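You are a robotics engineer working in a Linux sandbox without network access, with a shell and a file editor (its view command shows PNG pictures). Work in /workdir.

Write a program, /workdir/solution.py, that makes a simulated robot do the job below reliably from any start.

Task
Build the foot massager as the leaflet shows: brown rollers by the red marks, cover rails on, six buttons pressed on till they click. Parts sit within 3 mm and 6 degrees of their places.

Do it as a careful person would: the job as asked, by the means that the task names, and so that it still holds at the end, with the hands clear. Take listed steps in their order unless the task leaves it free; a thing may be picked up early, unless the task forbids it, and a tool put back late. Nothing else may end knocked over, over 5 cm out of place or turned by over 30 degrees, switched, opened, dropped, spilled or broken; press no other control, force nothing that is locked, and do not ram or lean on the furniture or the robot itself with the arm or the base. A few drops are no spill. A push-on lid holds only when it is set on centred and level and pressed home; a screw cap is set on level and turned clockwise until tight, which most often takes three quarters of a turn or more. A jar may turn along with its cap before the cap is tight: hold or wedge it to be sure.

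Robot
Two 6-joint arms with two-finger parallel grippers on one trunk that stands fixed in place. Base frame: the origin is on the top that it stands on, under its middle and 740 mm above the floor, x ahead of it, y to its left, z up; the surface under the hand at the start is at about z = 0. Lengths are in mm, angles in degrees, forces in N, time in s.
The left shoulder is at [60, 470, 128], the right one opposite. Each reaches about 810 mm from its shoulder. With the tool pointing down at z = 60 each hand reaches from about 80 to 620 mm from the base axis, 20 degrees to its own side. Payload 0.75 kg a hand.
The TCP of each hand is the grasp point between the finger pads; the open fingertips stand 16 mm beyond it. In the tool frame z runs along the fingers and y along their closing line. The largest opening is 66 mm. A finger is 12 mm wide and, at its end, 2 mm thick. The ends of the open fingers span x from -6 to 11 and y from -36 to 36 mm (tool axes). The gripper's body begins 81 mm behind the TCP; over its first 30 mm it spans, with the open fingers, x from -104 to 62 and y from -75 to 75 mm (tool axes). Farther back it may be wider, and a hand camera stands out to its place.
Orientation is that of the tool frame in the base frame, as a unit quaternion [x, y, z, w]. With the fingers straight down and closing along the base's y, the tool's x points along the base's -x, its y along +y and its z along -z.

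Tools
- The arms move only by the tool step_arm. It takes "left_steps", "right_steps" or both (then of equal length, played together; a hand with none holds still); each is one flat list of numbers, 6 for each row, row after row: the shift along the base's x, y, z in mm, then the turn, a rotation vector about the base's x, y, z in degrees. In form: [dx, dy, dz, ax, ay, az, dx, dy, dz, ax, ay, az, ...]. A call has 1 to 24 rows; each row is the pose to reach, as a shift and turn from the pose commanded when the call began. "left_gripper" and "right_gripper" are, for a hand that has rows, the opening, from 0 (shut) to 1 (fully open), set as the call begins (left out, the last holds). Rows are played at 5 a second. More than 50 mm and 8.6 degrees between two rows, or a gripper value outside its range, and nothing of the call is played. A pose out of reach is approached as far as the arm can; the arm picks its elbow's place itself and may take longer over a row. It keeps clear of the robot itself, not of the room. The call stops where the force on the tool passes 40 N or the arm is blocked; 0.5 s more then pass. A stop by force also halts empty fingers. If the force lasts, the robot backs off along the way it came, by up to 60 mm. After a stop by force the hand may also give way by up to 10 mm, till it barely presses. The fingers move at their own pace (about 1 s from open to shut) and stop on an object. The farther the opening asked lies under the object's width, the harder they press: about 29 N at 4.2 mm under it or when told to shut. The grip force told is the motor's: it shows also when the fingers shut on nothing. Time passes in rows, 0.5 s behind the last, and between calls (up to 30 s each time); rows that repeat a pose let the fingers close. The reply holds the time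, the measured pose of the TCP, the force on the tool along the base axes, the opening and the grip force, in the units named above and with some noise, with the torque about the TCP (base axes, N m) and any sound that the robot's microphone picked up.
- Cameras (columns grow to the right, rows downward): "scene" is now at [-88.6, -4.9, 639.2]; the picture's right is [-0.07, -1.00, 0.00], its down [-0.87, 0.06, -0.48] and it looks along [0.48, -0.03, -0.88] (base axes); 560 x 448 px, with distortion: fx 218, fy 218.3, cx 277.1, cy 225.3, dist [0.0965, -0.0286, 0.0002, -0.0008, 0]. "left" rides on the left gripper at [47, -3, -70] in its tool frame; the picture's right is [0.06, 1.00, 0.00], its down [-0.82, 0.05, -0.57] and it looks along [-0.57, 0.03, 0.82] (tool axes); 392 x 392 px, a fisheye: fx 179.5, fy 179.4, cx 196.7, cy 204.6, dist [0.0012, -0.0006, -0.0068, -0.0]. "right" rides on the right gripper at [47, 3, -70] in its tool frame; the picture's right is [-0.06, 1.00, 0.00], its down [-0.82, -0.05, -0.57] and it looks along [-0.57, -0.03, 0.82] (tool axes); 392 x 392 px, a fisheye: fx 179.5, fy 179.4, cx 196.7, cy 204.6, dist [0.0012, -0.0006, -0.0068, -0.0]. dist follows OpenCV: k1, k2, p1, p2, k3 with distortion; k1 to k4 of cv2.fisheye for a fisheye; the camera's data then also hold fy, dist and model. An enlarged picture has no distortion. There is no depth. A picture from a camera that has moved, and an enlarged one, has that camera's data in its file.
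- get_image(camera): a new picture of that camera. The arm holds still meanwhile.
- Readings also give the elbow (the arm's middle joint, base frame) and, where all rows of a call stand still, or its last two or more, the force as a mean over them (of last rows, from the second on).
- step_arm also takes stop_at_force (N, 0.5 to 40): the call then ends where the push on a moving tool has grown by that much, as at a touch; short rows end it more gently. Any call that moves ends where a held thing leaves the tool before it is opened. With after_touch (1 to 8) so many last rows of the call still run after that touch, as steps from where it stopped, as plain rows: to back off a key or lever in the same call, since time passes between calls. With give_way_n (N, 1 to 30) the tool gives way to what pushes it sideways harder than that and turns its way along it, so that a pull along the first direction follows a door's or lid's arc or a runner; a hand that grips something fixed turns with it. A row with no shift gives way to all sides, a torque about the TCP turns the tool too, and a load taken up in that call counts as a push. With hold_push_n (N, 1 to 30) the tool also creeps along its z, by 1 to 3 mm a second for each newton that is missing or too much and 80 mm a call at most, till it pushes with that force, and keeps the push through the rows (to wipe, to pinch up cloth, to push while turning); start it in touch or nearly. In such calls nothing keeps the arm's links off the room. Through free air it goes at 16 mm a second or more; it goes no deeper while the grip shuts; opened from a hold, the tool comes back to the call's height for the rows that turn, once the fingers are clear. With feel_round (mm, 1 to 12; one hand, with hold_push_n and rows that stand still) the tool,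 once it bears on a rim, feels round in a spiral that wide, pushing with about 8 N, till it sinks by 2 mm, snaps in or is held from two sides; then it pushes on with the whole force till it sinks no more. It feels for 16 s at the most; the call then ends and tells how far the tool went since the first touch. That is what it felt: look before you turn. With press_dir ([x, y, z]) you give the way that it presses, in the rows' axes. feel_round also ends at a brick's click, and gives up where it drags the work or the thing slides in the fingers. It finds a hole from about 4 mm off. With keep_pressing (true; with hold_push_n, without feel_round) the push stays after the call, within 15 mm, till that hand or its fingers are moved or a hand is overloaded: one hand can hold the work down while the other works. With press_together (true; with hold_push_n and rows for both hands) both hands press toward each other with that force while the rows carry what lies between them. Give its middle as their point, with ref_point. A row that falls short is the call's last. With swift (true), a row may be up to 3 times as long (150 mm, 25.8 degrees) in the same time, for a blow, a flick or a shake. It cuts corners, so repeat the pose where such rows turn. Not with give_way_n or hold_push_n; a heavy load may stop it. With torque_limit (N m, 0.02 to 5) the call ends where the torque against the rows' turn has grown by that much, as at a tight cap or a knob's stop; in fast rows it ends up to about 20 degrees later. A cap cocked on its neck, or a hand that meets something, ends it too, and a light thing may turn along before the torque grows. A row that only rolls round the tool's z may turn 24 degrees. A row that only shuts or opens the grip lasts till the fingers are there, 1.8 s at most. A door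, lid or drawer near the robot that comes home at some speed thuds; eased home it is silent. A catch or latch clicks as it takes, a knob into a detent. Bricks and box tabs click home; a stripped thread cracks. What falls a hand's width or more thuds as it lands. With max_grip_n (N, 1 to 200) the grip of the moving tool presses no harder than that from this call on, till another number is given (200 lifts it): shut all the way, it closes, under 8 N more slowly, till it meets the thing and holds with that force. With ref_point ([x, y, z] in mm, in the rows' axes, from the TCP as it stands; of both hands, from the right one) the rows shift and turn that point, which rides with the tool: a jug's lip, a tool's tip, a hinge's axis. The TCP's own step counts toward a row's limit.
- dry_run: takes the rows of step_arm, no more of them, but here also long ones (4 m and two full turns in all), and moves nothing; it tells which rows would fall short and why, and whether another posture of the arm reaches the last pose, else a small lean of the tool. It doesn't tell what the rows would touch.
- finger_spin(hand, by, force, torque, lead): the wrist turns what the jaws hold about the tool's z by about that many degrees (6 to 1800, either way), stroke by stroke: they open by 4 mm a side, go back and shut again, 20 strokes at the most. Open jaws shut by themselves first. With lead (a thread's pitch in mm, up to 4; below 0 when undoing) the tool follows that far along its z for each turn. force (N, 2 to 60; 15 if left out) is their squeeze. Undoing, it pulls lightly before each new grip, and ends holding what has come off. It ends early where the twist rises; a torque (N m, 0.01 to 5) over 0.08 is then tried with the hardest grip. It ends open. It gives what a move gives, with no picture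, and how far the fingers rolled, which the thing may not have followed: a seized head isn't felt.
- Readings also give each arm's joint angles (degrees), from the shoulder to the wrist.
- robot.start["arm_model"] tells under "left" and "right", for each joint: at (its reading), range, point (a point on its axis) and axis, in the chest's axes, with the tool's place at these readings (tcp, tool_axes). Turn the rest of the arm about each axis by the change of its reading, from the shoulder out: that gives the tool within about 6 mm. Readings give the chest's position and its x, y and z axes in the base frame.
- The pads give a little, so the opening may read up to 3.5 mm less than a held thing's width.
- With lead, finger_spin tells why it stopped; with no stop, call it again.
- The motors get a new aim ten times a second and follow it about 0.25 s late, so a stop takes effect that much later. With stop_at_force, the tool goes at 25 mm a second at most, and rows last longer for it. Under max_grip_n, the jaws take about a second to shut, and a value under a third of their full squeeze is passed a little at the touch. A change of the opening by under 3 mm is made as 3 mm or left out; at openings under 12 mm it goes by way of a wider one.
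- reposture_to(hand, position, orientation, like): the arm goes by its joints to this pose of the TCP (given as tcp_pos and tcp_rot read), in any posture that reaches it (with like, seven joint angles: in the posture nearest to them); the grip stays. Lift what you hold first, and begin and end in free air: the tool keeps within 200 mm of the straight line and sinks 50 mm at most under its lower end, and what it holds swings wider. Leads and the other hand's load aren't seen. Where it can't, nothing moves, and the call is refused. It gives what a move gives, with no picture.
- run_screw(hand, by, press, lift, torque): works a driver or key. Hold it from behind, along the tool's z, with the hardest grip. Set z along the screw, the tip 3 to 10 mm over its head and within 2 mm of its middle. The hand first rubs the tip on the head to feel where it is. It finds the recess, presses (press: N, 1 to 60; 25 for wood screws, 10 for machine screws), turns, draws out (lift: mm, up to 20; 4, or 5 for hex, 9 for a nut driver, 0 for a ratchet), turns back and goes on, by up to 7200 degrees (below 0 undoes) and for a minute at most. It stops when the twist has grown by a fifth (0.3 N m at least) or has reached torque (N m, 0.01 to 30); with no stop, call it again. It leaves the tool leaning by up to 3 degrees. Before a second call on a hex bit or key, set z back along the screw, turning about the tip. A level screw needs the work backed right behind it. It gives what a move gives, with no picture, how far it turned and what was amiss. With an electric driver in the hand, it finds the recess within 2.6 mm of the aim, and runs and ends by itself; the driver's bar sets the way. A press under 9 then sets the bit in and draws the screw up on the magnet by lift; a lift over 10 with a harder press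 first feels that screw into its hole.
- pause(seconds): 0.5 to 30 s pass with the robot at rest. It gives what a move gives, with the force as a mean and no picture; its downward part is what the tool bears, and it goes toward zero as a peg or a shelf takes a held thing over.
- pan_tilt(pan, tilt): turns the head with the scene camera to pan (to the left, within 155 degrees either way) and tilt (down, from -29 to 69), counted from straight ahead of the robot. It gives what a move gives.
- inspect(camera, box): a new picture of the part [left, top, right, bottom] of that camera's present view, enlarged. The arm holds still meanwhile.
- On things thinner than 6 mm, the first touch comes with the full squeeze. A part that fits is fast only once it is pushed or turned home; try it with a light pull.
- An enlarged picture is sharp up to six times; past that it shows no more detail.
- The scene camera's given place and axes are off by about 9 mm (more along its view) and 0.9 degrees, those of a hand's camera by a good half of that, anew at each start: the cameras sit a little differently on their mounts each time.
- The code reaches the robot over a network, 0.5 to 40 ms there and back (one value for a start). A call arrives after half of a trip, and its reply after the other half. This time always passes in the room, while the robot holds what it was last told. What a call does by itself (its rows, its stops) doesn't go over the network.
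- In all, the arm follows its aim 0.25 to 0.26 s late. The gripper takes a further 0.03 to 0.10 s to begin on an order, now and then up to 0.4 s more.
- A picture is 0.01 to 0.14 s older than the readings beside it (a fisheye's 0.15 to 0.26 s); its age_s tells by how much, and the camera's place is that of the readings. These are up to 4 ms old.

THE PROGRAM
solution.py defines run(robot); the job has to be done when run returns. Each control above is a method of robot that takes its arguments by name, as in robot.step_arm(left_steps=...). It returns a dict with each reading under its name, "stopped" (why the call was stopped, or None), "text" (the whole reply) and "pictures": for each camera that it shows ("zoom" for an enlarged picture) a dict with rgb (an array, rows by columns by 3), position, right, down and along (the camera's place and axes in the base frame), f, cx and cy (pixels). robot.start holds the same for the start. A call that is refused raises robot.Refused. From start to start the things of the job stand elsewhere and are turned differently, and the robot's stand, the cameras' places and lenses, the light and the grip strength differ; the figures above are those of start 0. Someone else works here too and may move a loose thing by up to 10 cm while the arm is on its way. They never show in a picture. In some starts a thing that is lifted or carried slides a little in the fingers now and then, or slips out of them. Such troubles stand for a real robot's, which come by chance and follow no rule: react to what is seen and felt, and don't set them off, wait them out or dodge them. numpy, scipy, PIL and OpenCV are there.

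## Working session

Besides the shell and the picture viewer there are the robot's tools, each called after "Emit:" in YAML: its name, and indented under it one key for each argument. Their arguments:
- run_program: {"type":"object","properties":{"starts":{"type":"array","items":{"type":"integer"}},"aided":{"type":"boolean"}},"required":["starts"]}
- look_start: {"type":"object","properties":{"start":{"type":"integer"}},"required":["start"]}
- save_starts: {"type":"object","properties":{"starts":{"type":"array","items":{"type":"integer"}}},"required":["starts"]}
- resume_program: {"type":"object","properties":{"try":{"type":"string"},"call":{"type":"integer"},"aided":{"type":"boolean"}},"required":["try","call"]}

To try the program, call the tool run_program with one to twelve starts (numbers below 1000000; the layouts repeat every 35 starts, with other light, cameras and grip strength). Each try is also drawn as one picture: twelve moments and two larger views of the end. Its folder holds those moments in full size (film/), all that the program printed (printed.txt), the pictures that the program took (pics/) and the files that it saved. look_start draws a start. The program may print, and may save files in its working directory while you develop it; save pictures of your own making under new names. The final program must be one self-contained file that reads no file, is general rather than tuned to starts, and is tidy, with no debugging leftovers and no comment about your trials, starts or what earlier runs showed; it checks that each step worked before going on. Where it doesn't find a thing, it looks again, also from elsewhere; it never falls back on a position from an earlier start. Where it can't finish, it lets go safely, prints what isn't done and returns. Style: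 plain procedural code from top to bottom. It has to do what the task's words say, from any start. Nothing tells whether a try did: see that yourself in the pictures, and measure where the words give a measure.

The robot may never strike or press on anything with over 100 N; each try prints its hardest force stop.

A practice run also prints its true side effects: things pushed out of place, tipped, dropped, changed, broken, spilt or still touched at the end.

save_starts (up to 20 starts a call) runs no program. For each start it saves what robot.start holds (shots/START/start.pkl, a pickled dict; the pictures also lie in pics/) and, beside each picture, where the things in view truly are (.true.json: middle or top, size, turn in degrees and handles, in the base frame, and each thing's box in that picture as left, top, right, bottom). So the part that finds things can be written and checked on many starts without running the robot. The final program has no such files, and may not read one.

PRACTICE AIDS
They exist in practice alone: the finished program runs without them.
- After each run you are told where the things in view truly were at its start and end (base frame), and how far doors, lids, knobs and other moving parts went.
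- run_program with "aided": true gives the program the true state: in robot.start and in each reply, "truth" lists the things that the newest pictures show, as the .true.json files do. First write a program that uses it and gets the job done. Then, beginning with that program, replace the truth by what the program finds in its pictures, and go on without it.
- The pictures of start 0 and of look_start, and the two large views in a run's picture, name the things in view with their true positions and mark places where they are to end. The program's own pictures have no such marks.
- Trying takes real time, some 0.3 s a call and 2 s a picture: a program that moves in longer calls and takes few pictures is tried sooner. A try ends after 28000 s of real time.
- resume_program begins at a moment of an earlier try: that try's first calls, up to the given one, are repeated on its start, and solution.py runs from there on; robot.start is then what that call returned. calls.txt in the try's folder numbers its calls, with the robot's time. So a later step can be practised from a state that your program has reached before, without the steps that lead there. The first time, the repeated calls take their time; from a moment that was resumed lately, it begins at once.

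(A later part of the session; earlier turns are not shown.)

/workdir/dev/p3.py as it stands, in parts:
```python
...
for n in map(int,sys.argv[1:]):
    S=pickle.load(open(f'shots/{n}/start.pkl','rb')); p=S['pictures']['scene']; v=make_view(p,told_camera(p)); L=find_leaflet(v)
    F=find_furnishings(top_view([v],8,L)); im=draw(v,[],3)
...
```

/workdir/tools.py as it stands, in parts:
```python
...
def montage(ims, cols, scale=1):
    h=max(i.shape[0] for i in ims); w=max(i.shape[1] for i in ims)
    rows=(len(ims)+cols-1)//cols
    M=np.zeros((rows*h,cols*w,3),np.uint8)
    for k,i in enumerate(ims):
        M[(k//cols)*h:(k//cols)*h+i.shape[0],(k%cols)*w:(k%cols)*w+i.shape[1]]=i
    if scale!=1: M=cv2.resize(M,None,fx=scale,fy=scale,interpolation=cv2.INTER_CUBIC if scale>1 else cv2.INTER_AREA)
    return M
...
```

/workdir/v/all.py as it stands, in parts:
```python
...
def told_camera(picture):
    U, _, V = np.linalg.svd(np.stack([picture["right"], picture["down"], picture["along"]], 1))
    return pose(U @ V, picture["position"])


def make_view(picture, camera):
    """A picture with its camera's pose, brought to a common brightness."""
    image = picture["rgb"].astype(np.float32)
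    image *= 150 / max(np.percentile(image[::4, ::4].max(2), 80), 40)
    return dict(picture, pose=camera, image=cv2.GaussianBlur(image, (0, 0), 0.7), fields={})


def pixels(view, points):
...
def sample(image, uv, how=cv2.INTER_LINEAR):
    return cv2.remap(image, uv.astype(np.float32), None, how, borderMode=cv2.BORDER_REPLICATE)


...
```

```bash
cd /workdir && cat src/40_arm.py dev/tail.py; cat dev/lib.py; ls runs | tail -30; ls runs/024_start59 runs/024_start59/pics | head -80
```

```text
# ---------------------------------------------------------------- the arms

def forward(arm, q):
    """The tool's pose, the wrist and the elbow at the joint angles q."""
    upper = about("z", q[..., 0]) @ about("y", q[..., 1])
    elbow, fore = arm["shoulder"] + upper @ UPPER_ARM, upper @ about("y", q[..., 2])
    wrist = elbow + FOREARM * fore[..., 2]
    R = fore @ about("z", q[..., 3]) @ about("y", q[..., 4]) @ about("z", q[..., 5])
    return pose(R, wrist + WRIST_TO_TOOL * R[..., 2]), wrist, elbow


def inverse(arm, T):
    """The joint angles for the tool's pose T. Out of reach, the arm is stretched straight towards it."""
    d = T[..., :3, 3] - WRIST_TO_TOOL * T[..., :3, 2] - arm["shoulder"]
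    upper, kink = norm(UPPER_ARM), np.degrees(np.arctan2(UPPER_ARM[0], UPPER_ARM[2]))
    bend = np.arccos(np.clip(((d * d).sum(-1) - upper ** 2 - FOREARM ** 2) / (2 * upper * FOREARM), -1, 1))
    lean = angle_between(d, UP) - np.degrees(np.arctan2(FOREARM * np.sin(bend), upper + FOREARM * np.cos(bend)))
    fore = about("z", heading(d)) @ about("y", lean + np.degrees(bend))
    M = np.swapaxes(fore, -1, -2) @ T[..., :3, :3]
    return np.stack([heading(d), lean - kink, np.degrees(bend) + kink, heading(M[..., 2]),
                     angle_between(M[..., 2], UP), heading(M[..., 2, :] * [-1, 1, 1])], -1)


def read_tool(reply, hand):
    return pose(Rotation.from_quat(reply[hand + "_tcp_rot"]).as_matrix(), reply[hand + "_tcp_pos"])


def make_arm(start, hand):
    side = 1 if hand == "left" else -1
    arm = {"hand": hand, "side": side, "shoulder": np.multiply(SHOULDER, [1, side, 1]), "offsets": np.zeros(6),
           "lens": start["pictures"][hand],
           "told mount": inv(read_tool(start, hand)) @ told_camera(start["pictures"][hand]),
           "opening": start[hand + "_opening"], "held": None, "way": np.zeros(6), "force": np.zeros(3),
           "parked": False, "clicked": False, "failed": []}
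    arm["q"], arm["mount"] = inverse(arm, read_tool(start, hand)), arm["told mount"]
    arm["command"] = arm["q"] + SAG
    return arm


def tool_pose(arm, q=None):
    """Where the tool truly is at the joint readings q."""
    return forward(arm, (arm["q"] if q is None else q) + arm["offsets"])[0]


def readings_for(arm, tool):
    return inverse(arm, tool) - arm["offsets"]


def fingers(arm, tool=None):
    return {"kind": "fingers", "pose": tool_pose(arm) if tool is None else tool, "opening": arm["opening"]}


def held_part(arm, tool=None):
    """The part in the hand, with its pose in the room."""
    return dict(arm["held"], pose=(tool_pose(arm) if tool is None else tool) @ arm["held"]["pose"])


def strain(arm, tools):
    """How ill these poses of the tool suit the arm; infinite where it can't take them."""
    q = readings_for(arm, tools)
    room = np.minimum(q - LOWEST, HIGHEST - q).min(-1)
    room = np.where(tools[..., 1, 3] * arm["side"] > -240, room, -1)
    return np.where(room > 0, 2 * np.exp(-abs(room) / 10) + (q[..., 3] / 70) ** 2, np.inf)


def send(robot, arm, commands, **options):
    """Leads the arm through these commands, which are given as joint angles. Gives the last reply."""
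    hand, poses = arm["hand"], forward(arm, np.vstack([arm["command"], commands]))[0]
    for i in range(0, len(commands), 24):
        rows = gap(poses[i + 1:i + 25], poses[i])
        reply = robot.step_arm(**{hand + "_steps": rows.ravel().tolist()}, **options)
        arm.update(q=inverse(arm, read_tool(reply, hand)), command=commands[i + len(rows) - 1], parked=False,
                   opening=reply[hand + "_opening"], clicked=arm["clicked"] or "snap" in str(reply.get("heard")),
                   force=np.array(reply.get(hand + "_mean force", reply[hand + "_wrist_force"])))
        if reply["stopped"] or "hold_push_n" in options:
            arm["command"] = arm["q"] + SAG
            break
    return reply


def arc(start, end, count, lift=0):
    """Joint angles that ease from start to end, with the upper arm lifted by so much on the way."""
    t = np.linspace(0, 1, count + 1)
    q = start + np.outer(0.3 * t + 0.35 * (1 - np.cos(np.pi * t)), end - start)
    q[:, 1] -= lift * 4 * t * (1 - t)
    return q


def glide(robot, arm, command, pace=8, lift=0, rest=2, **options):
    """Eases the command to these joint angles, by pace mm a row at the most, and lets the arm come to rest."""
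    for count in itertools.count(2):
        commands = arc(arm["command"], command, count, lift)
        poses = forward(arm, commands)[0]
        steps = gap(poses[1:], poses[:-1])
        if norm(steps[:, :3], axis=1).max() < pace and norm(steps[:, 3:], axis=1).max() < 7.5:
            return send(robot, arm, np.vstack([commands[1:]] + [command] * rest), **options)


def reach(robot, arm, tool, pace=12, lift=0, **options):
    """Moves the tool to this pose, with the play of the joints allowed for. Tells whether it went unhindered."""
    q = readings_for(arm, tool)
    arm["way"] = np.where(abs(q - arm["q"]) > 0.15, np.sign(q - arm["q"]), arm["way"])
    if lift:
        arm["way"][1] = 1
    reply = glide(robot, arm, q + SAG + 0.7 * PLAY * arm["way"], pace, lift, **options)
    return not reply["stopped"]


def attain(robot, arm, tool, pace=12, lift=0, **options):
    """As reach, for a pose in free air. Tells whether the tool is there.

    A free arm lags by no more than its play. A wider gap is an error in the tally of commands, and is put right."""
    for attempt in range(3):
        if not reach(robot, arm, tool, pace, 0 if attempt else lift, **options) or norm(arm["force"]) > 20:
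            return False
        arm["command"] = arm["q"] + SAG + np.clip(arm["command"] - arm["q"] - SAG, -1.2 * PLAY - 0.1, 1.2 * PLAY + 0.1)
        if norm(gap(tool, tool_pose(arm))) < 6:
            return True
    return False


def nudge(robot, arm, anchor, goal, weights):
    """One small correction that brings the anchor, a pose fixed to the tool, nearer to the goal."""
    here = tool_pose(arm) @ anchor
    J = (gap(tool_pose(arm, arm["q"] + 0.01 * np.eye(6)) @ anchor, here) * weights / 0.01).T
    step = np.linalg.solve(J.T @ J + np.diag([0.8, 4, 2, 0.5, 0.5, 0.3]) ** 2, J.T @ (gap(goal, here) * weights))
    turns_back = (np.sign(step) != arm["way"]) & (abs(step) > 0.05)
    arm["way"] = np.where(turns_back, np.sign(step), arm["way"])
    return glide(robot, arm, arm["command"] + 0.8 * step + turns_back * arm["way"] * PLAY, 3)


def settle(robot, arm, anchor, goal, weights, tries=8):
    """Corrects the arm till the anchor's weighted error is under 1. Tells whether that came about."""
    for attempt in range(tries + 1):
        if norm(gap(goal, tool_pose(arm) @ anchor) * weights) < 1:
            return True
        if attempt == tries or norm(arm["force"]) > 14:
            break
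        if nudge(robot, arm, anchor, goal, np.divide(weights, weights[0]))["stopped"]:
            break
    return False


def relax(robot, arm):
    """Takes the push off the arm."""
    glide(robot, arm, arm["q"] + SAG + np.clip(arm["command"] - arm["q"] - SAG, -PLAY, PLAY) / 2, 6, rest=1)


def bear_down(robot, arm, push, rows, **options):
    """Pushes straight down with so many newtons, and then eases off."""
    send(robot, arm, np.tile(arm["command"], (rows, 1)), hold_push_n=push, press_dir=[0, 0, -1], **options)
    lowest = tool_pose(arm)
    for _ in range(8):
        if arm["force"][2] < 8 or tool_pose(arm)[2, 3] > lowest[2, 3] + 1.5:
            break
        glide(robot, arm, readings_for(arm, raised(tool_pose(arm), 3)) + SAG, 6)
        arm["command"] = arm["q"] + SAG


def set_fingers(robot, arm, opening):
    send(robot, arm, np.tile(arm["command"], (5, 1)), **{arm["hand"] + "_gripper": min(opening / 66, 1.0)})




# ======== development tail
import pickle, time, traceback
np.set_printoptions(suppress=True,linewidth=200,precision=2)
DBG={'n':0,'depth':0,'calls':0,'t':0,'world':None,'rec':[]}
def _say(*a): print('[%d %.0fs]'%(DBG['calls'],DBG['t'])+' '*DBG['depth'],*a,flush=True)
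def _p(T): return '(%.1f %.1f %.1f|%.0f %.0f)'%(*T[:3,3],heading(T[:3,0]),angle_between(T[:3,0],UP))
def _strip(v): return {k:x for k,x in v.items() if k not in('image','fields')}
def _draw(view,things,others):
    im=cv2.resize((255*(np.clip(view['image'][:,:,::-1],0,255)/255)**.85).astype(np.uint8),None,fx=1.5,fy=1.5,interpolation=cv2.INTER_CUBIC)
    for t in things:
        P,D=visible_edges(view,t,others)
        for u,v in pixels(view,carry(t['pose'],P)): cv2.circle(im,(int(((u+.5)*1.5-.5)*16),int(((v+.5)*1.5-.5)*16)),9,(0,255,0) if t['kind']!='green' else (0,0,255),-1,cv2.LINE_AA,4)
    return im
def _save(tag,views,thing,others,args):
    DBG['n']+=1; name='f%03d_%s'%(DBG['n'],tag)
    ims=[_draw(v,[thing],others) for v in views]; h=max(i.shape[0] for i in ims)
    cv2.imwrite(name+'.jpg',np.concatenate([np.pad(i,((0,h-len(i)),(0,0),(0,0))) for i in ims],1),[cv2.IMWRITE_JPEG_QUALITY,80])
    DBG['rec'].append((name,[_strip(v) for v in views],args,others,thing)); return name
def _wrap(name,after=None,before=None):
    if name not in globals(): return
    f=globals()[name]
    def g(*a,**k):
        if before: before(*a,**k)
        DBG['depth']+=1
        try: r=f(*a,**k)
        finally: DBG['depth']-=1
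        if after: after(r,*a,**k)
        return r
    globals()[name]=g
def _fp(r,views,rough,others,spread=None):
    _say(_save(r['kind'],views,r,others,(rough,spread)),_p(r['pose']),'moved',gap(r['pose'],rough['pose']),'agr %.2f'%r['agreement'])
def _ff(r,world,views,rough,spread,others=()):
    o=list(others)+[dict(kind=s['kind'],pose=(r or rough)['pose']@s['place']) for st in world['steps'] for s in st if s['filled']]
    _say(_save('frame',views,r or rough,o,(rough,spread)),*((_p(r['pose']),'moved',gap(r['pose'],rough['pose']),'agr %.2f sh %.2f'%(r['agreement'],r['share'])) if r else ['NOT FOUND']))
_wrap('fit_part',_fp); _wrap('fit_button',_fp); _wrap('fit_frame',_ff)
_wrap('take',lambda r,w,p,s:_say('take ->',r and (r['arm']['hand'],'direct' if r['direct'] else 'relay','cost %.1f'%r['cost'],'tilt %.0f'%angle_between(tool_pose(r['arm'])[:3,2],-UP),'open',r['arm']['opening'])),lambda w,p,s:_say('TAKE',p['kind'],_p(p['pose'])))
_wrap('settle',lambda r,ro,arm,an,goal,*a:_say('settle',r,gap(tool_pose(arm)@an,goal)))
_wrap('lower',lambda r,ro,arm,goal,*a:_say('lower',gap(held_part(arm)['pose'],goal),arm['force']))
_wrap('has_entered',lambda r,w,arm,goal:_say('entered',r,gap(held_part(arm)['pose'],goal)))
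_wrap('line_up',lambda r,w,arm,s:DBG.update(goal=r and r[1]) or (r is None and _say('line_up -> None')))
_wrap('attain',lambda r,ro,arm,tool,*a,**k:r or _say('attain -> False',gap(tool_pose(arm),tool),arm['force']))
_wrap('push_home',lambda r,w,arm,s:_say('PUSH HOME',s['kind'],arm['clicked'])); _wrap('sits_at_second_look',lambda r,w,s:_say('SECOND LOOK',s['kind'],r))
_wrap('visit',lambda r,w,t:_say('VISIT',t,r and r['hand'])); _wrap('review',lambda r,w:_say('review',len(all_seats(w,True))))
_wrap('search',lambda r,w,k:[_say('SOUGHT',p['kind'],_p(p['pose'])) for p in w['loose'] if p.get('sought')])
_wrap('fit_on',lambda r,w,arm,s:_say('fit_on ->',r)); _wrap('set_down',lambda r,w,arm,s:_say('set_down ->',r,r and _p(w['loose'][-1]['pose'])))
_wrap('sits',lambda r,*a:_say('sits',r)); _wrap('bear_down',lambda r,ro,arm,*a,**k:_say('press',arm['clicked'],gap(held_part(arm)['pose'],DBG['goal'])[:3] if arm['held'] else tool_pose(arm)[:3,3],arm['force']))
_wrap('look_at_held',lambda r,w,arm,**k:_say('held',r,_p(arm['held']['pose']),'open',arm['opening']))
_wrap('survey',lambda r,w:_say('survey',r,[(p['kind'][:3],*p['pose'][:2,3].astype(int).tolist()) for p in w['loose']]))
_wrap('calibrate',lambda r,w:_say('calibrate',r,[a['offsets'] for a in w['arms']]))
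def _send(r,ro,arm,cmds,**k):
    h=arm['hand']; DBG.setdefault('lags',[]).append((DBG['calls'],h,cmds[-1].copy(),arm['q'].copy(),arm['force'].copy(),r[h+'_ft_torque'],arm['held'] and arm['held']['kind'],r['stopped'],list(k),arm['way'].copy(),arm['opening']))
    if arm['held'] and arm['opening']<WIDTHS[arm['held']['kind']]-4.5 and not k: _say('EMPTY HAND',_p(tool_pose(arm)))
_wrap('send',_send)
_wrap('make_world',lambda r,ro:DBG.update(world=r))
def _check(w,*a):
    arms=[dict(x,lens={k:v for k,v in x['lens'].items() if k!='rgb'}) for x in w['arms']]
    DBG.setdefault('checks',{})[DBG['calls']]=pickle.dumps(dict({k:v for k,v in w.items() if k not in('robot','scene')},arms=arms))
_wrap('advance',None,_check)
class _Robot:
    def __init__(s,r): s.r=r; s.start=r.start; s.Refused=r.Refused
    def __getattr__(s,n):
        def f(**k):
            r=getattr(s.r,n)(**k); DBG['calls']+=1; DBG['t']=r.get('time_s',DBG['t'])
            if r.get('stopped') and 'it sank' not in r['stopped']: _say('STOPPED',r['stopped'])
            x=[l for l in r.get('text','').split('\n') if any(w in l.lower() for w in('sound','heard','click','thud'))]
            if x: _say('SOUND',x)
            return r
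        return f
_run=run
def run(robot):
    t0=time.time()
    try: globals().get('experiment',_run)(_Robot(robot))
    except Exception: traceback.print_exc(file=__import__('sys').stdout)
    pickle.dump((DBG['rec'],{k:v for k,v in DBG['world'].items() if k not in('robot','scene')}),open('log.pkl','wb')); pickle.dump(DBG.get('lags'),open('lags.pkl','wb')); pickle.dump(DBG.get('checks'),open('checks.pkl','wb'))
    for l in DBG.get('notes',[])[-6:]: print(l)
    print(' '*2400)
    print('left:',[s['kind'] for st in DBG['world']['steps'] for s in st if not s['filled']],'real %.0f s, cpu %.0f'%(time.time()-t0,time.process_time()))
def _restore(robot,blob):
    import base64,zlib
    W=pickle.loads(zlib.decompress(base64.b64decode(blob))); W['robot']=robot; DBG['world']=W
    for a in W['arms']:
        a['lens']=dict(a['lens'],rgb=np.zeros((392,392,3),np.uint8))
    return W
import sys,glob,pickle,time; sys.path.insert(0,'/workdir')
from tools import *
import os
exec(compile(''.join(open(f).read() for f in sorted(glob.glob('/workdir/src/*.py'))),'/workdir/v/all.py','exec'))
open('/workdir/v/all.py','w').write(''.join(open(f).read() for f in sorted(glob.glob('/workdir/src/*.py'))))
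np.set_printoptions(suppress=True,linewidth=200,precision=2)
def draw(view,things,scale=2,others=(),col=(0,255,0),im=None,gamma=.8):
    if im is None: im=cv2.resize((255*(bgr(view)/255)**gamma).astype(np.uint8),None,fx=scale,fy=scale,interpolation=cv2.INTER_CUBIC)
    for t in things:
        P,D=visible_edges(view,t,others)
        for u,v in pixels(view,carry(t['pose'],P)):
            cv2.circle(im,(int(((u+.5)*scale-.5)*16),int(((v+.5)*scale-.5)*16)),11,col,-1,cv2.LINE_AA,4)
    return im
009_start4
009_start5
010_start0
011_start0
012_start0
013_start2
013_start40
014_start2
014_start40
015_start2
015_start40
016_start26
016_start5
017_start7
018_start7
019_start12
019_start5
020_start5
021_start39
021_start43
021_start47
021_start54
021_start61
021_start67
022_start0
023_start0
024_start48
024_start59
024_start66
024_start89
runs/024_start59:
calls.txt
checks.pkl
f001_frame.jpg
f002_frame.jpg
f003_frame.jpg
f004_frame.jpg
f005_frame.jpg
f006_frame.jpg
f007_frame.jpg
f008_frame.jpg
f009_frame.jpg
f010_frame.jpg
f011_frame.jpg
f012_frame.jpg
f013_frame.jpg
f014_frame.jpg
f015_frame.jpg
f016_smooth.jpg
f017_smooth.jpg
f018_smooth.jpg
f019_smooth.jpg
f020_frame.jpg
f021_smooth.jpg
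f022_frame.jpg
f023_smooth.jpg
f024_smooth.jpg
f025_smooth.jpg
f026_smooth.jpg
f027_smooth.jpg
f028_smooth.jpg
f029_frame.jpg
f030_smooth.jpg
f031_frame.jpg
f032_smooth.jpg
f033_smooth.jpg
f034_ribbed.jpg
f035_ribbed.jpg
f036_ribbed.jpg
f037_ribbed.jpg
f038_frame.jpg
f039_ribbed.jpg
f040_frame.jpg
f041_ribbed.jpg
f042_ribbed.jpg
f043_frame.jpg
f044_ribbed.jpg
f045_ribbed.jpg
f046_ribbed.jpg
f047_ribbed.jpg
f048_ribbed.jpg
f049_ribbed.jpg
f050_frame.jpg
f051_ribbed.jpg
f052_frame.jpg
f053_ribbed.jpg
f054_ribbed.jpg
f055_green.jpg
f056_green.jpg
f057_green.jpg
f058_green.jpg
f059_frame.jpg
f060_green.jpg
f061_frame.jpg
f062_green.jpg
f063_green.jpg
f064_green.jpg
f065_frame.jpg
f066_green.jpg
f067_green.jpg
f068_green.jpg
f069_green.jpg
f070_frame.jpg
f071_green.jpg
f072_frame.jpg
f073_green.jpg
f074_green.jpg
f075_ribbed.jpg
f076_ribbed.jpg
f077_ribbed.jpg
```

```bash
cd /workdir && cat tools.py | head -60; ls runs/024_start59/pics | head -100; cat v/layouts.txt | head -50; python3 -c "
import json,glob
t=json.load(open(glob.glob('shots/19/pics/*scene.true.json')[0])); print(json.dumps(t)[:3000])"
```

```text
import numpy as np, cv2, pickle, json
def montage(ims, cols, scale=1):
    h=max(i.shape[0] for i in ims); w=max(i.shape[1] for i in ims)
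    rows=(len(ims)+cols-1)//cols
    M=np.zeros((rows*h,cols*w,3),np.uint8)
    for k,i in enumerate(ims):
        M[(k//cols)*h:(k//cols)*h+i.shape[0],(k%cols)*w:(k%cols)*w+i.shape[1]]=i
    if scale!=1: M=cv2.resize(M,None,fx=scale,fy=scale,interpolation=cv2.INTER_CUBIC if scale>1 else cv2.INTER_AREA)
    return M
def pics(run, tagf=None):
    L=pickle.load(open(f'runs/{run}/log.pkl','rb'))
    out=[]
    for tag,r,S in L:
        for c,p in r.get('pictures',{}).items():
            if tagf is None or tag in tagf: out.append((tag,c,p,S,r))
    return out
def bgr(p): return np.ascontiguousarray(p['rgb'][:,:,::-1])
def plot(panels, name='v/a.png', W=1500, H=200):
    cols=[(200,80,0),(0,140,255),(0,160,0),(0,0,220),(160,0,160),(90,90,90)]
    ims=[]
    for title,curves in panels:
        im=np.full((H,W,3),255,np.uint8); lo=min(np.nanmin(c) for c in curves); hi=max(np.nanmax(c) for c in curves)+1e-6
        st=10**np.floor(np.log10((hi-lo)/2.5)); st*=[m for m in(1,2,5,10) if (hi-lo)/(st*m)<9][0]
        Y=lambda v:int(H-8-(v-lo)/(hi-lo)*(H-16))
        for v in np.arange(np.ceil(lo/st)*st,hi,st):
            cv2.line(im,(40,Y(v)),(W,Y(v)),(220,220,220)); cv2.putText(im,'%g'%round(v,4),(0,Y(v)+4),0,.4,(0,0,0))
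        for c,col in zip(curves,cols):
            pts=[(int(45+i*(W-50)/max(1,len(c)-1)),Y(v)) for i,v in enumerate(c) if np.isfinite(v)]
            cv2.polylines(im,[np.array(pts)],False,col,1,cv2.LINE_AA)
            for q in pts: cv2.circle(im,q,2,col,-1)
        cv2.putText(im,title,(50,14),0,.5,(0,0,0)); cv2.line(im,(0,H-1),(W,H-1),(0,0,0)); ims.append(im)
    cv2.imwrite(name,np.concatenate(ims))
000_left.json
000_left.png
000_right.json
000_right.png
000_scene.json
000_scene.png
005_scene.json
005_scene.png
006_zoom.json
006_zoom.png
007_zoom.json
007_zoom.png
008_zoom.json
008_zoom.png
009_zoom.json
009_zoom.png
010_zoom.json
010_zoom.png
013_left.json
013_left.png
015_left.json
015_left.png
018_left.json
018_left.png
021_left.json
021_left.png
025_left.json
025_left.png
027_left.json
027_left.png
034_right.json
034_right.png
037_right.json
037_right.png
039_right.json
039_right.png
042_right.json
042_right.png
044_right.json
044_right.png
049_right.json
049_right.png
052_scene.json
052_scene.png
053_zoom.json
053_zoom.png
054_zoom.json
054_zoom.png
055_zoom.json
055_zoom.png
056_zoom.json
056_zoom.png
057_zoom.json
057_zoom.png
058_scene.json
058_scene.png
059_zoom.json
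059_zoom.png
060_zoom.json
060_zoom.png
061_zoom.json
061_zoom.png
062_zoom.json
062_zoom.png
063_zoom.json
063_zoom.png
066_zoom.json
066_zoom.png
069_zoom.json
069_zoom.png
077_zoom.json
077_zoom.png
080_zoom.json
080_zoom.png
081_left.json
081_left.png
082_zoom.json
082_zoom.png
085_zoom.json
085_zoom.png
086_left.json
086_left.png
087_zoom.json
087_zoom.png
101_zoom.json
101_zoom.png
105_zoom.json
105_zoom.png
106_left.json
106_left.png
111_zoom.json
111_zoom.png
114_zoom.json
114_zoom.png
120_zoom.json
120_zoom.png
124_zoom.json
124_zoom.png
125_right.json
125_right.png
== 0 16
   cover r (298,399,14|-89,0) (300,348,14|-89,0) (305,-281,14|-90,0)
   knobbed (103,-248,16|50,0) (401,269,23|-89,3)
   ribbed  (174,251,23|-140,11) (269,266,23|-89,3) (339,-200,23|-90,3) (423,-211,23|-179,11)
   roller  (329,29,29|-70,0)
   smooth  (273,-200,23|-90,3) (335,267,23|-89,3)
   wooden  (53,-329,9|169,0) (230,-333,17|-90,0) (280,-333,17|-90,0) (330,-333,17|-90,0)
== 1 16
   cover r (355,-281,14|-90,0) (355,341,14|-90,0) (355,392,14|-90,0)
   knobbed (112,-179,16|42,0) (455,260,23|-90,3)
   ribbed  (216,248,23|73,11) (323,260,23|-90,3) (389,-200,23|-90,3) (455,-200,23|-90,3)
   roller  (225,30,29|-99,0)
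   smooth  (323,-200,23|-90,3) (389,260,23|-90,3)
   wooden  (219,-321,17|-67,0) (280,-361,12|-20,31) (330,-333,17|-90,0) (380,-333,17|-90,0)
== 2 16
   cover r (351,407,14|-89,0) (352,356,14|-89,0) (355,-281,14|-90,0)
   knobbed (186,-188,16|87,0) (453,277,23|-89,3)
   ribbed  (255,273,23|-89,3) (321,274,23|-89,3) (389,-200,23|-90,3) (455,-200,23|-90,3)
   roller  (335,18,29|-4,0)
   smooth  (323,-200,23|-90,3) (387,276,23|-89,3)
   wooden  (93,-327,9|15,0) (280,-333,17|-90,0) (322,-328,17|80,0) (380,-333,17|-90,0)
== 3 16
   cover r (335,342,14|-94,0) (339,393,14|-94,0) (355,-281,14|-90,0)
   knobbed (182,-185,20|-4,14) (428,254,23|-94,3)
   ribbed  (231,269,23|-94,3) (297,264,23|-94,3) (389,-200,23|-90,3) (455,-200,23|-90,3)
   roller  (308,8,29|-90,0)
   smooth  (323,-200,23|-90,3) (363,259,23|-94,3)
   wooden  (171,-370,9|-9,0) (280,-333,17|-90,0) (319,-334,17|163,0) (380,-333,17|-90,0)
== 4 16
   cover r (355,-281,14|-90,0) (361,346,14|-94,0) (364,397,14|-94,0)
   knobbed (98,-123,16|-123,120) (456,259,23|-94,3)
   ribbed  (258,271,23|-94,3) (324,267,23|-94,3) (389,-200,23|-90,3) (483,-180,23|-97,11)
   roller  (372,40,29|173,0)
   smooth  (323,-200,23|-90,3) (390,263,23|-94,3)
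   wooden  (123,-341,9|102,0) (170,-382,9|72,0) (330,-333,17|-90,0) (380,-333,17|-90,0)
== 5 16
   cover r (332,362,14|-91,0) (333,413,14|-91,0) (355,-281,14|-90,0)
   knobbed (143,-78,16|27,20) (464,290,23|-5,11)
   ribbed  (233,283,23|-91,3) (299,282,23|-91,3) (389,-200,23|-90,3) (487,-210,23|-91,11)
   roller  (355,27,29|93,0)
   smooth  (323,-200,23|-90,3) (365,281,23|-91,3)
   wooden  (101,-320,9|-135,0) (279,-362,12|-29,27) (336,-397,10|167,90) (380,-333,17|-90,0)
== 6 16
   cover r (348,348,14|-104,0) (360,397,14|-104,0) (362,-292,14|-94,0)
   knobbed (135,-249,16|111,0) (426,245,23|-104,3)
   ribbed  (234,292,23|-104,3) (298,277,23|-104,3) (400,-201,23|-95,10) (465,-217,23|-93,3)
   roller  (222,36,29|5,0)
   smooth  (334,-209,23|-93,3) (362,261,23|-104,3)
   wooden  (182,-370,9|-112,0) (235,-327,17|-83,0) (334,-342,17|-94,0) (386,-357,17|-125,0)
== 7 16
{"time_s": 0.0, "things": [{"name": "roller frame", "centre": [333.0, 2.0, 29.0], "size": [248.0, 212.0, 57.0], "yaw": -10.0, "tilt": 0, "foot_top_z": [0.0, 57.0], "box": [221, 191, 294, 261]}, {"name": "smooth foot roller", "centre": [378.0, 211.0, 23.0], "size": [106.0, 31.0, 31.0], "yaw": -90.0, "tilt": 3, "foot_top_z": [7.0, 40.0], "box": [182, 211, 214, 223]}, {"name": "ribbed foot roller", "centre": [246.0, 210.0, 23.0], "size": [106.0, 31.0, 31.0], "yaw": -90.0, "tilt": 3, "foot_top_z": [7.0, 40.0], "box": [176, 246, 213, 259]}, {"name": "knobbed foot roller", "centre": [444.0, 211.0, 23.0], "size": [106.0, 31.0, 31.0], "yaw": -90.0, "tilt": 3, "foot_top_z": [7.0, 40.0], "box": [191, 197, 215, 207]}, {"name": "ribbed foot roller", "centre": [312.0, 210.0, 23.0], "size": [106.0, 31.0, 31.0], "yaw": -90.0, "tilt": 3, "foot_top_z": [7.0, 40.0], "box": [179, 228, 214, 240]}, {"name": "smooth foot roller", "centre":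 [323.0, -250.0, 23.0], "size": [106.0, 31.0, 31.0], "yaw": -90.0, "tilt": 3, "foot_top_z": [7.0, 40.0], "box": [320, 213, 352, 224]}, {"name": "ribbed foot roller", "centre": [455.0, -250.0, 23.0], "size": [106.0, 31.0, 31.0], "yaw": -90.0, "tilt": 3, "foot_top_z": [7.0, 40.0], "box": [313, 183, 342, 194]}, {"name": "knobbed foot roller", "centre": [178.0, -238.0, 20.0], "size": [106.0, 31.0, 31.0], "yaw": 13.0, "tilt": 14, "foot_top_z": [-5.0, 44.0], "box": [334, 243, 356, 275]}, {"name": "ribbed foot roller", "centre": [389.0, -250.0, 23.0], "size": [106.0, 31.0, 31.0], "yaw": -90.0, "tilt": 3, "foot_top_z": [7.0, 40.0], "box": [317, 197, 347, 209]}, {"name": "cover rail", "centre": [343.0, 291.0, 14.0], "size": [22.0, 210.0, 12.0], "yaw": -90.0, "tilt": 0, "foot_top_z": [8.0, 20.0], "box": [163, 217, 179, 260]}, {"name": "cover rail", "centre": [334.0, 365.0, 13.0], "size": [22.0, 210.0, 12.0], "yaw": -107.0, "tilt": 10, "foot_top_z": [0.0, 27.0], "box": [127, 254, 142, 266]}, {"name": "cover rail", "centre": [355.0, -331.0, 14.0], "size": [22.0, 210.0, 12.0], "yaw": -90.0, "tilt": 0, "foot_top_z": [8.0, 20.0], "box": [345, 186, 370, 238]}, {"name": "wooden button", "centre": [162.0, -389.0, 9.0], "size": [21.0, 21.0, 18.0], "yaw": -14.0, "tilt": 0, "foot_top_z": [0.0, 18.0], "box": [390, 257, 399, 265]}, {"name": "wooden button", "centre": [256.0, -435.0, 9.0], "size": [21.0, 21.0, 18.0], "yaw": -162.0, "tilt": 0, "foot_top_z": [0.0, 18.0], "box": [393, 229, 401, 236]}, {"name": "wooden button", "centre": [330.0, -383.0, 17.0], "size": [21.0, 21.0, 18.0], "yaw": -90.0, "tilt": 0, "foot_top_z": [8.0, 26.0], "box": [370, 211, 378, 218]}, {"name": "wooden button", "centre": [369.0, -410.0, 12.0], "size": [21.0, 21.0, 18.0], "yaw": -148.0, "tilt": 30, "foot_top_z": [-3.0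, 27.0], "box": [374, 202, 381, 209]}]}
```

```bash
cd /workdir && export OMP_NUM_THREADS=1 && cat > dev/t1.py <<'E'
exec(open('dev/lib.py').read())
ims=[]
C=np.stack(np.meshgrid(np.arange(900,-250,-4.),np.arange(900,-800,-4.),0,indexing='ij'),-1)[:,:,0]
for n in map(int,sys.argv[1:]):
    S=pickle.load(open(f'shots/{n}/start.pkl','rb')); p=S['pictures']['scene']; v=make_view(p,told_camera(p))
    im=np.ascontiguousarray(sample(v['rgb'],pixels(v,C))[:,:,::-1]); im=(255*(im/255)**.7).astype(np.uint8)
    for x in (0,700): cv2.line(im,(0,(900-x)//4),(10,(900-x)//4),(0,0,255))
    cv2.putText(im,str(n),(5,20),0,.6,(0,255,255),2); ims.append(im)
cv2.imwrite('v/a.png',montage(ims,4))
E
python3 dev/t1.py 0 1 2 3 4 5 6 7 8 9 10 11 12 13 19 24
```

```text
(no output)
```

View /workdir/v/a.png

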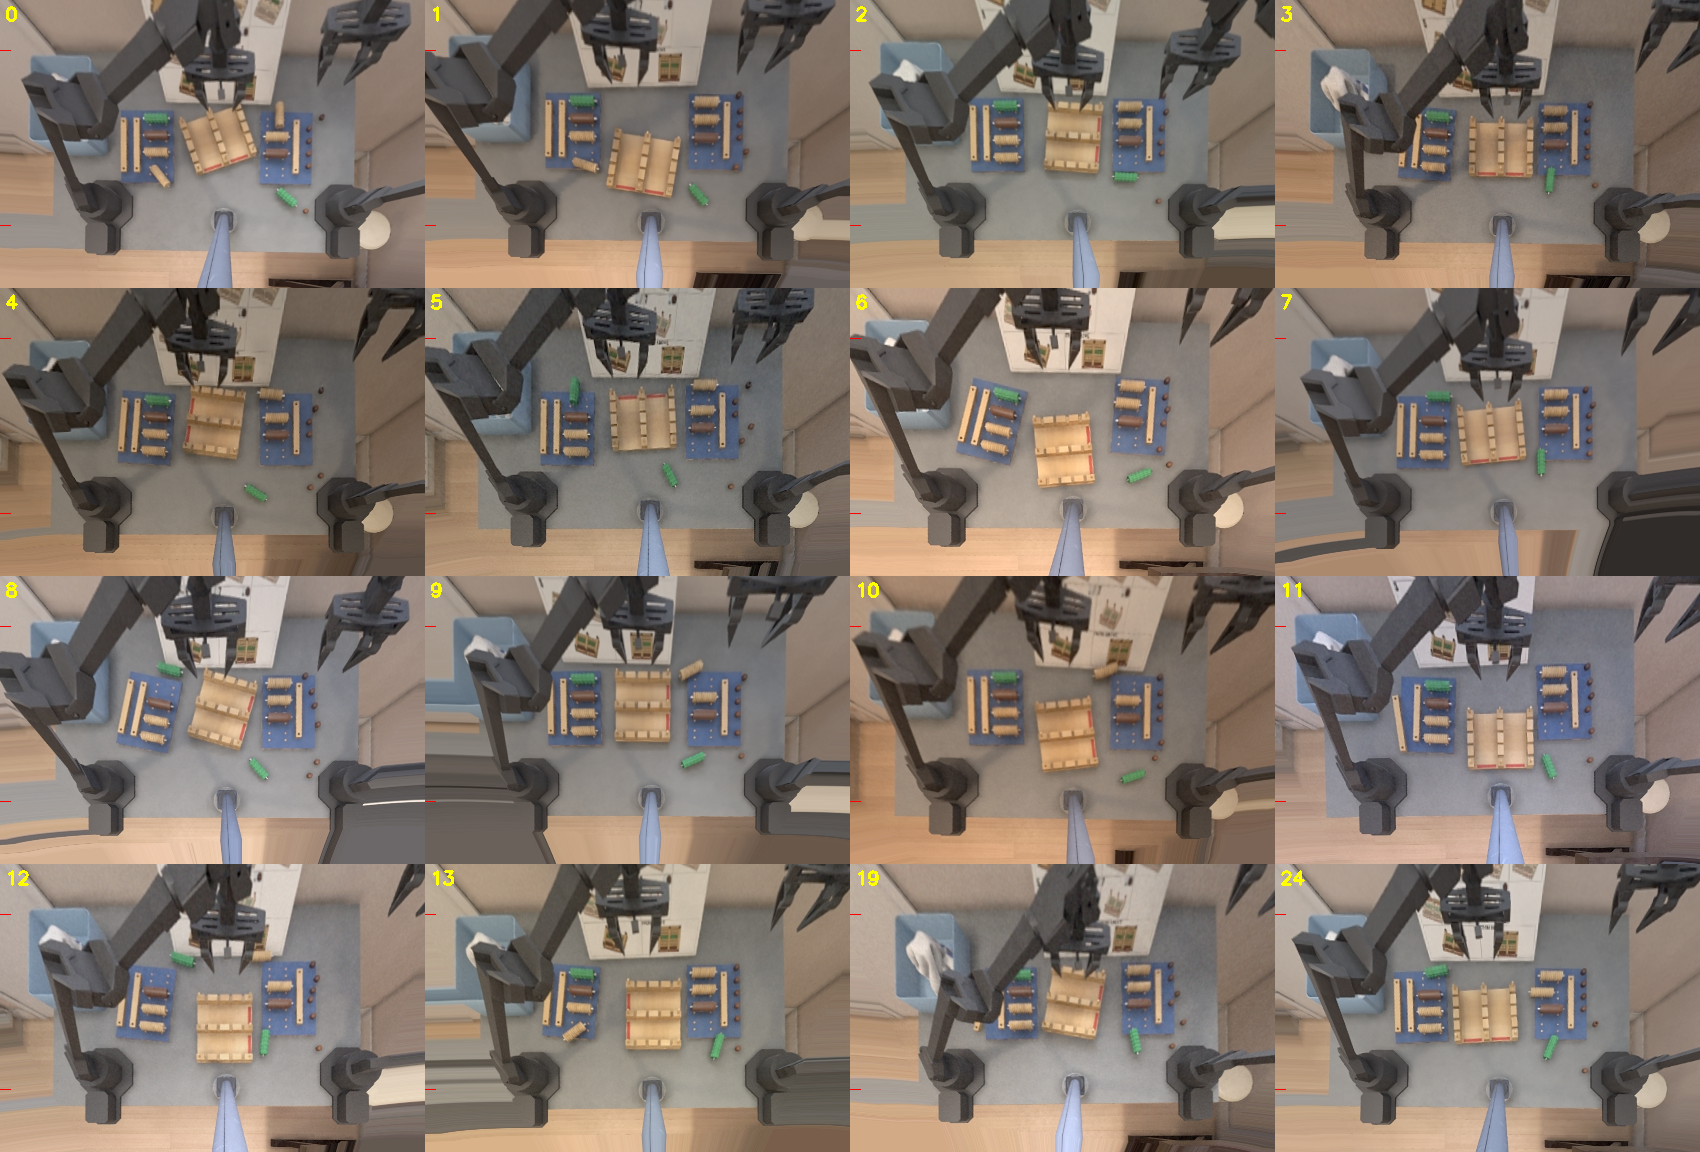

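```bash
cd /workdir && export OMP_NUM_THREADS=1 && ls runs/024_start59 | grep -v '^f[0-9]' ; python3 - <<'E'
import cv2,numpy as np
from tools import *
ims=[cv2.imread(f'runs/024_start{n}/pics/{k}') for n,k in ((59,'005_scene.png'),(89,'005_scene.png'),(48,'005_scene.png'),(66,'005_scene.png'))]
ims=[i for i in ims if i is not None]
cv2.imwrite('v/a.png',montage([(255*(i/255)**.7).astype(np.uint8) for i in ims],2,1.5))
E
ls runs/024_start89/pics | grep scene
```

```text
calls.txt
checks.pkl
film
film.png
lags.pkl
log.pkl
pics
printed.txt
solution.py
000_scene.json
000_scene.png
005_scene.json
005_scene.png
053_scene.json
053_scene.png
059_scene.json
059_scene.png
306_scene.json
306_scene.png
462_scene.json
462_scene.png
598_scene.json
598_scene.png
604_scene.json
604_scene.png
610_scene.json
610_scene.png
616_scene.json
616_scene.png
622_scene.json
622_scene.png
628_scene.json
628_scene.png
634_scene.json
634_scene.png
640_scene.json
640_scene.png
646_scene.json
646_scene.png
652_scene.json
652_scene.png
658_scene.json
658_scene.png
664_scene.json
664_scene.png
670_scene.json
670_scene.png
676_scene.json
676_scene.png
682_scene.json
682_scene.png
688_scene.json
688_scene.png
694_scene.json
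694_scene.png
```

View /workdir/v/a.png

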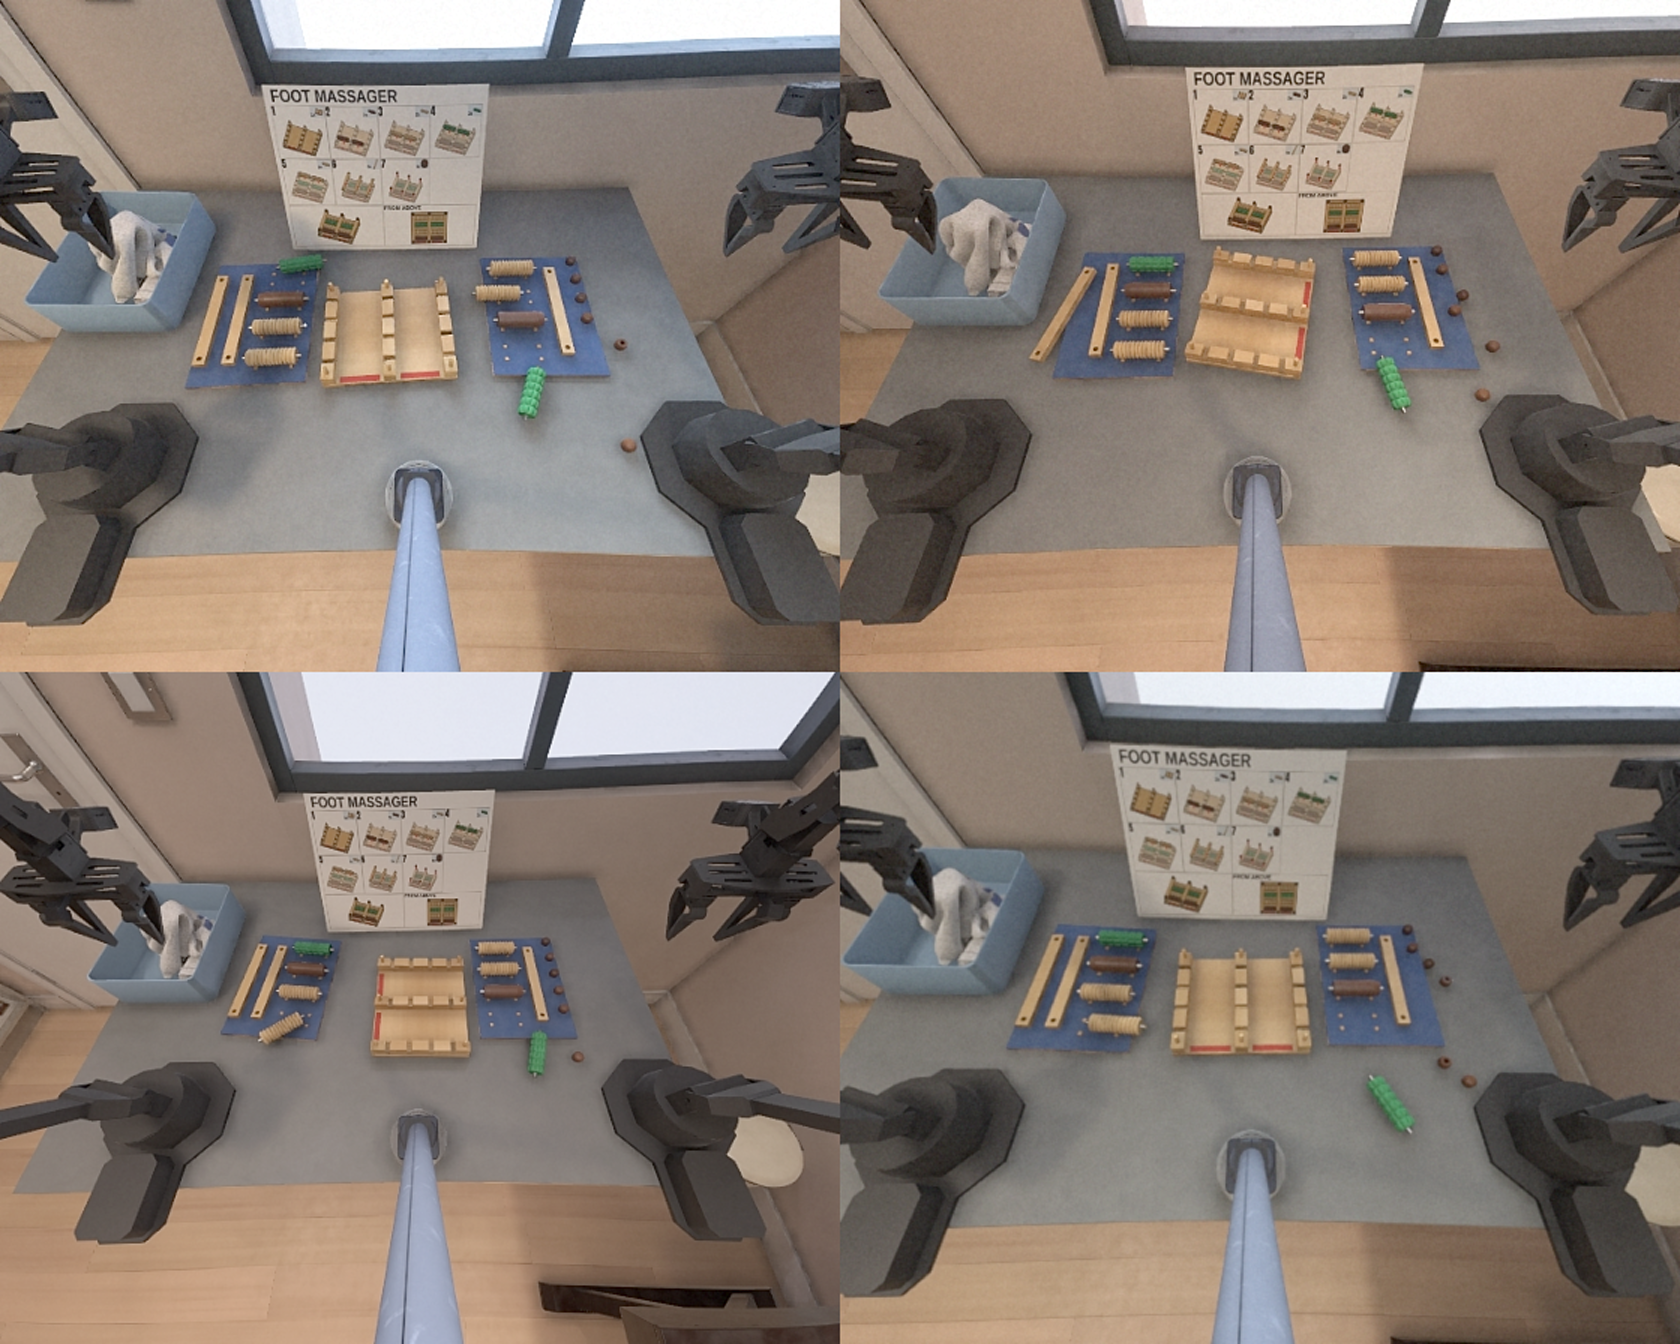

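```bash
cd /workdir && export OMP_NUM_THREADS=1 && cat > dev/t2.py <<'E'
exec(open('dev/lib.py').read())
def load(run,k,cam):
    j=json.load(open(f'runs/{run}/pics/{k:03d}_{cam}.json')); j['rgb']=cv2.imread(f'runs/{run}/pics/{k:03d}_{cam}.png')[:,:,::-1].copy()
    return make_view(j,told_camera(j))
if __name__=='__main__':
  ims=[]
  for run in sys.argv[1:]:
    v=load(run,5,'scene')
    for h in (0,85):
        C=np.stack(np.meshgrid(np.arange(800,200,-1.5),np.arange(850,300,-1.5),h,indexing='ij'),-1)[:,:,0]
        im=np.ascontiguousarray(sample(v['rgb'],pixels(v,C))[:,:,::-1]); im=(255*(im/255)**.7).astype(np.uint8)
        for x in range(300,800,100): cv2.line(im,(0,int((800-x)/1.5)),(400,int((800-x)/1.5)),(0,0,255))
        for y in range(400,850,100): cv2.line(im,(int((850-y)/1.5),0),(int((850-y)/1.5),400),(0,0,255))
        ims.append(im)
  cv2.imwrite('v/a.png',montage(ims,4))
E
python3 dev/t2.py 024_start59 024_start89 024_start48 024_start66
```

```text
(no output)
```

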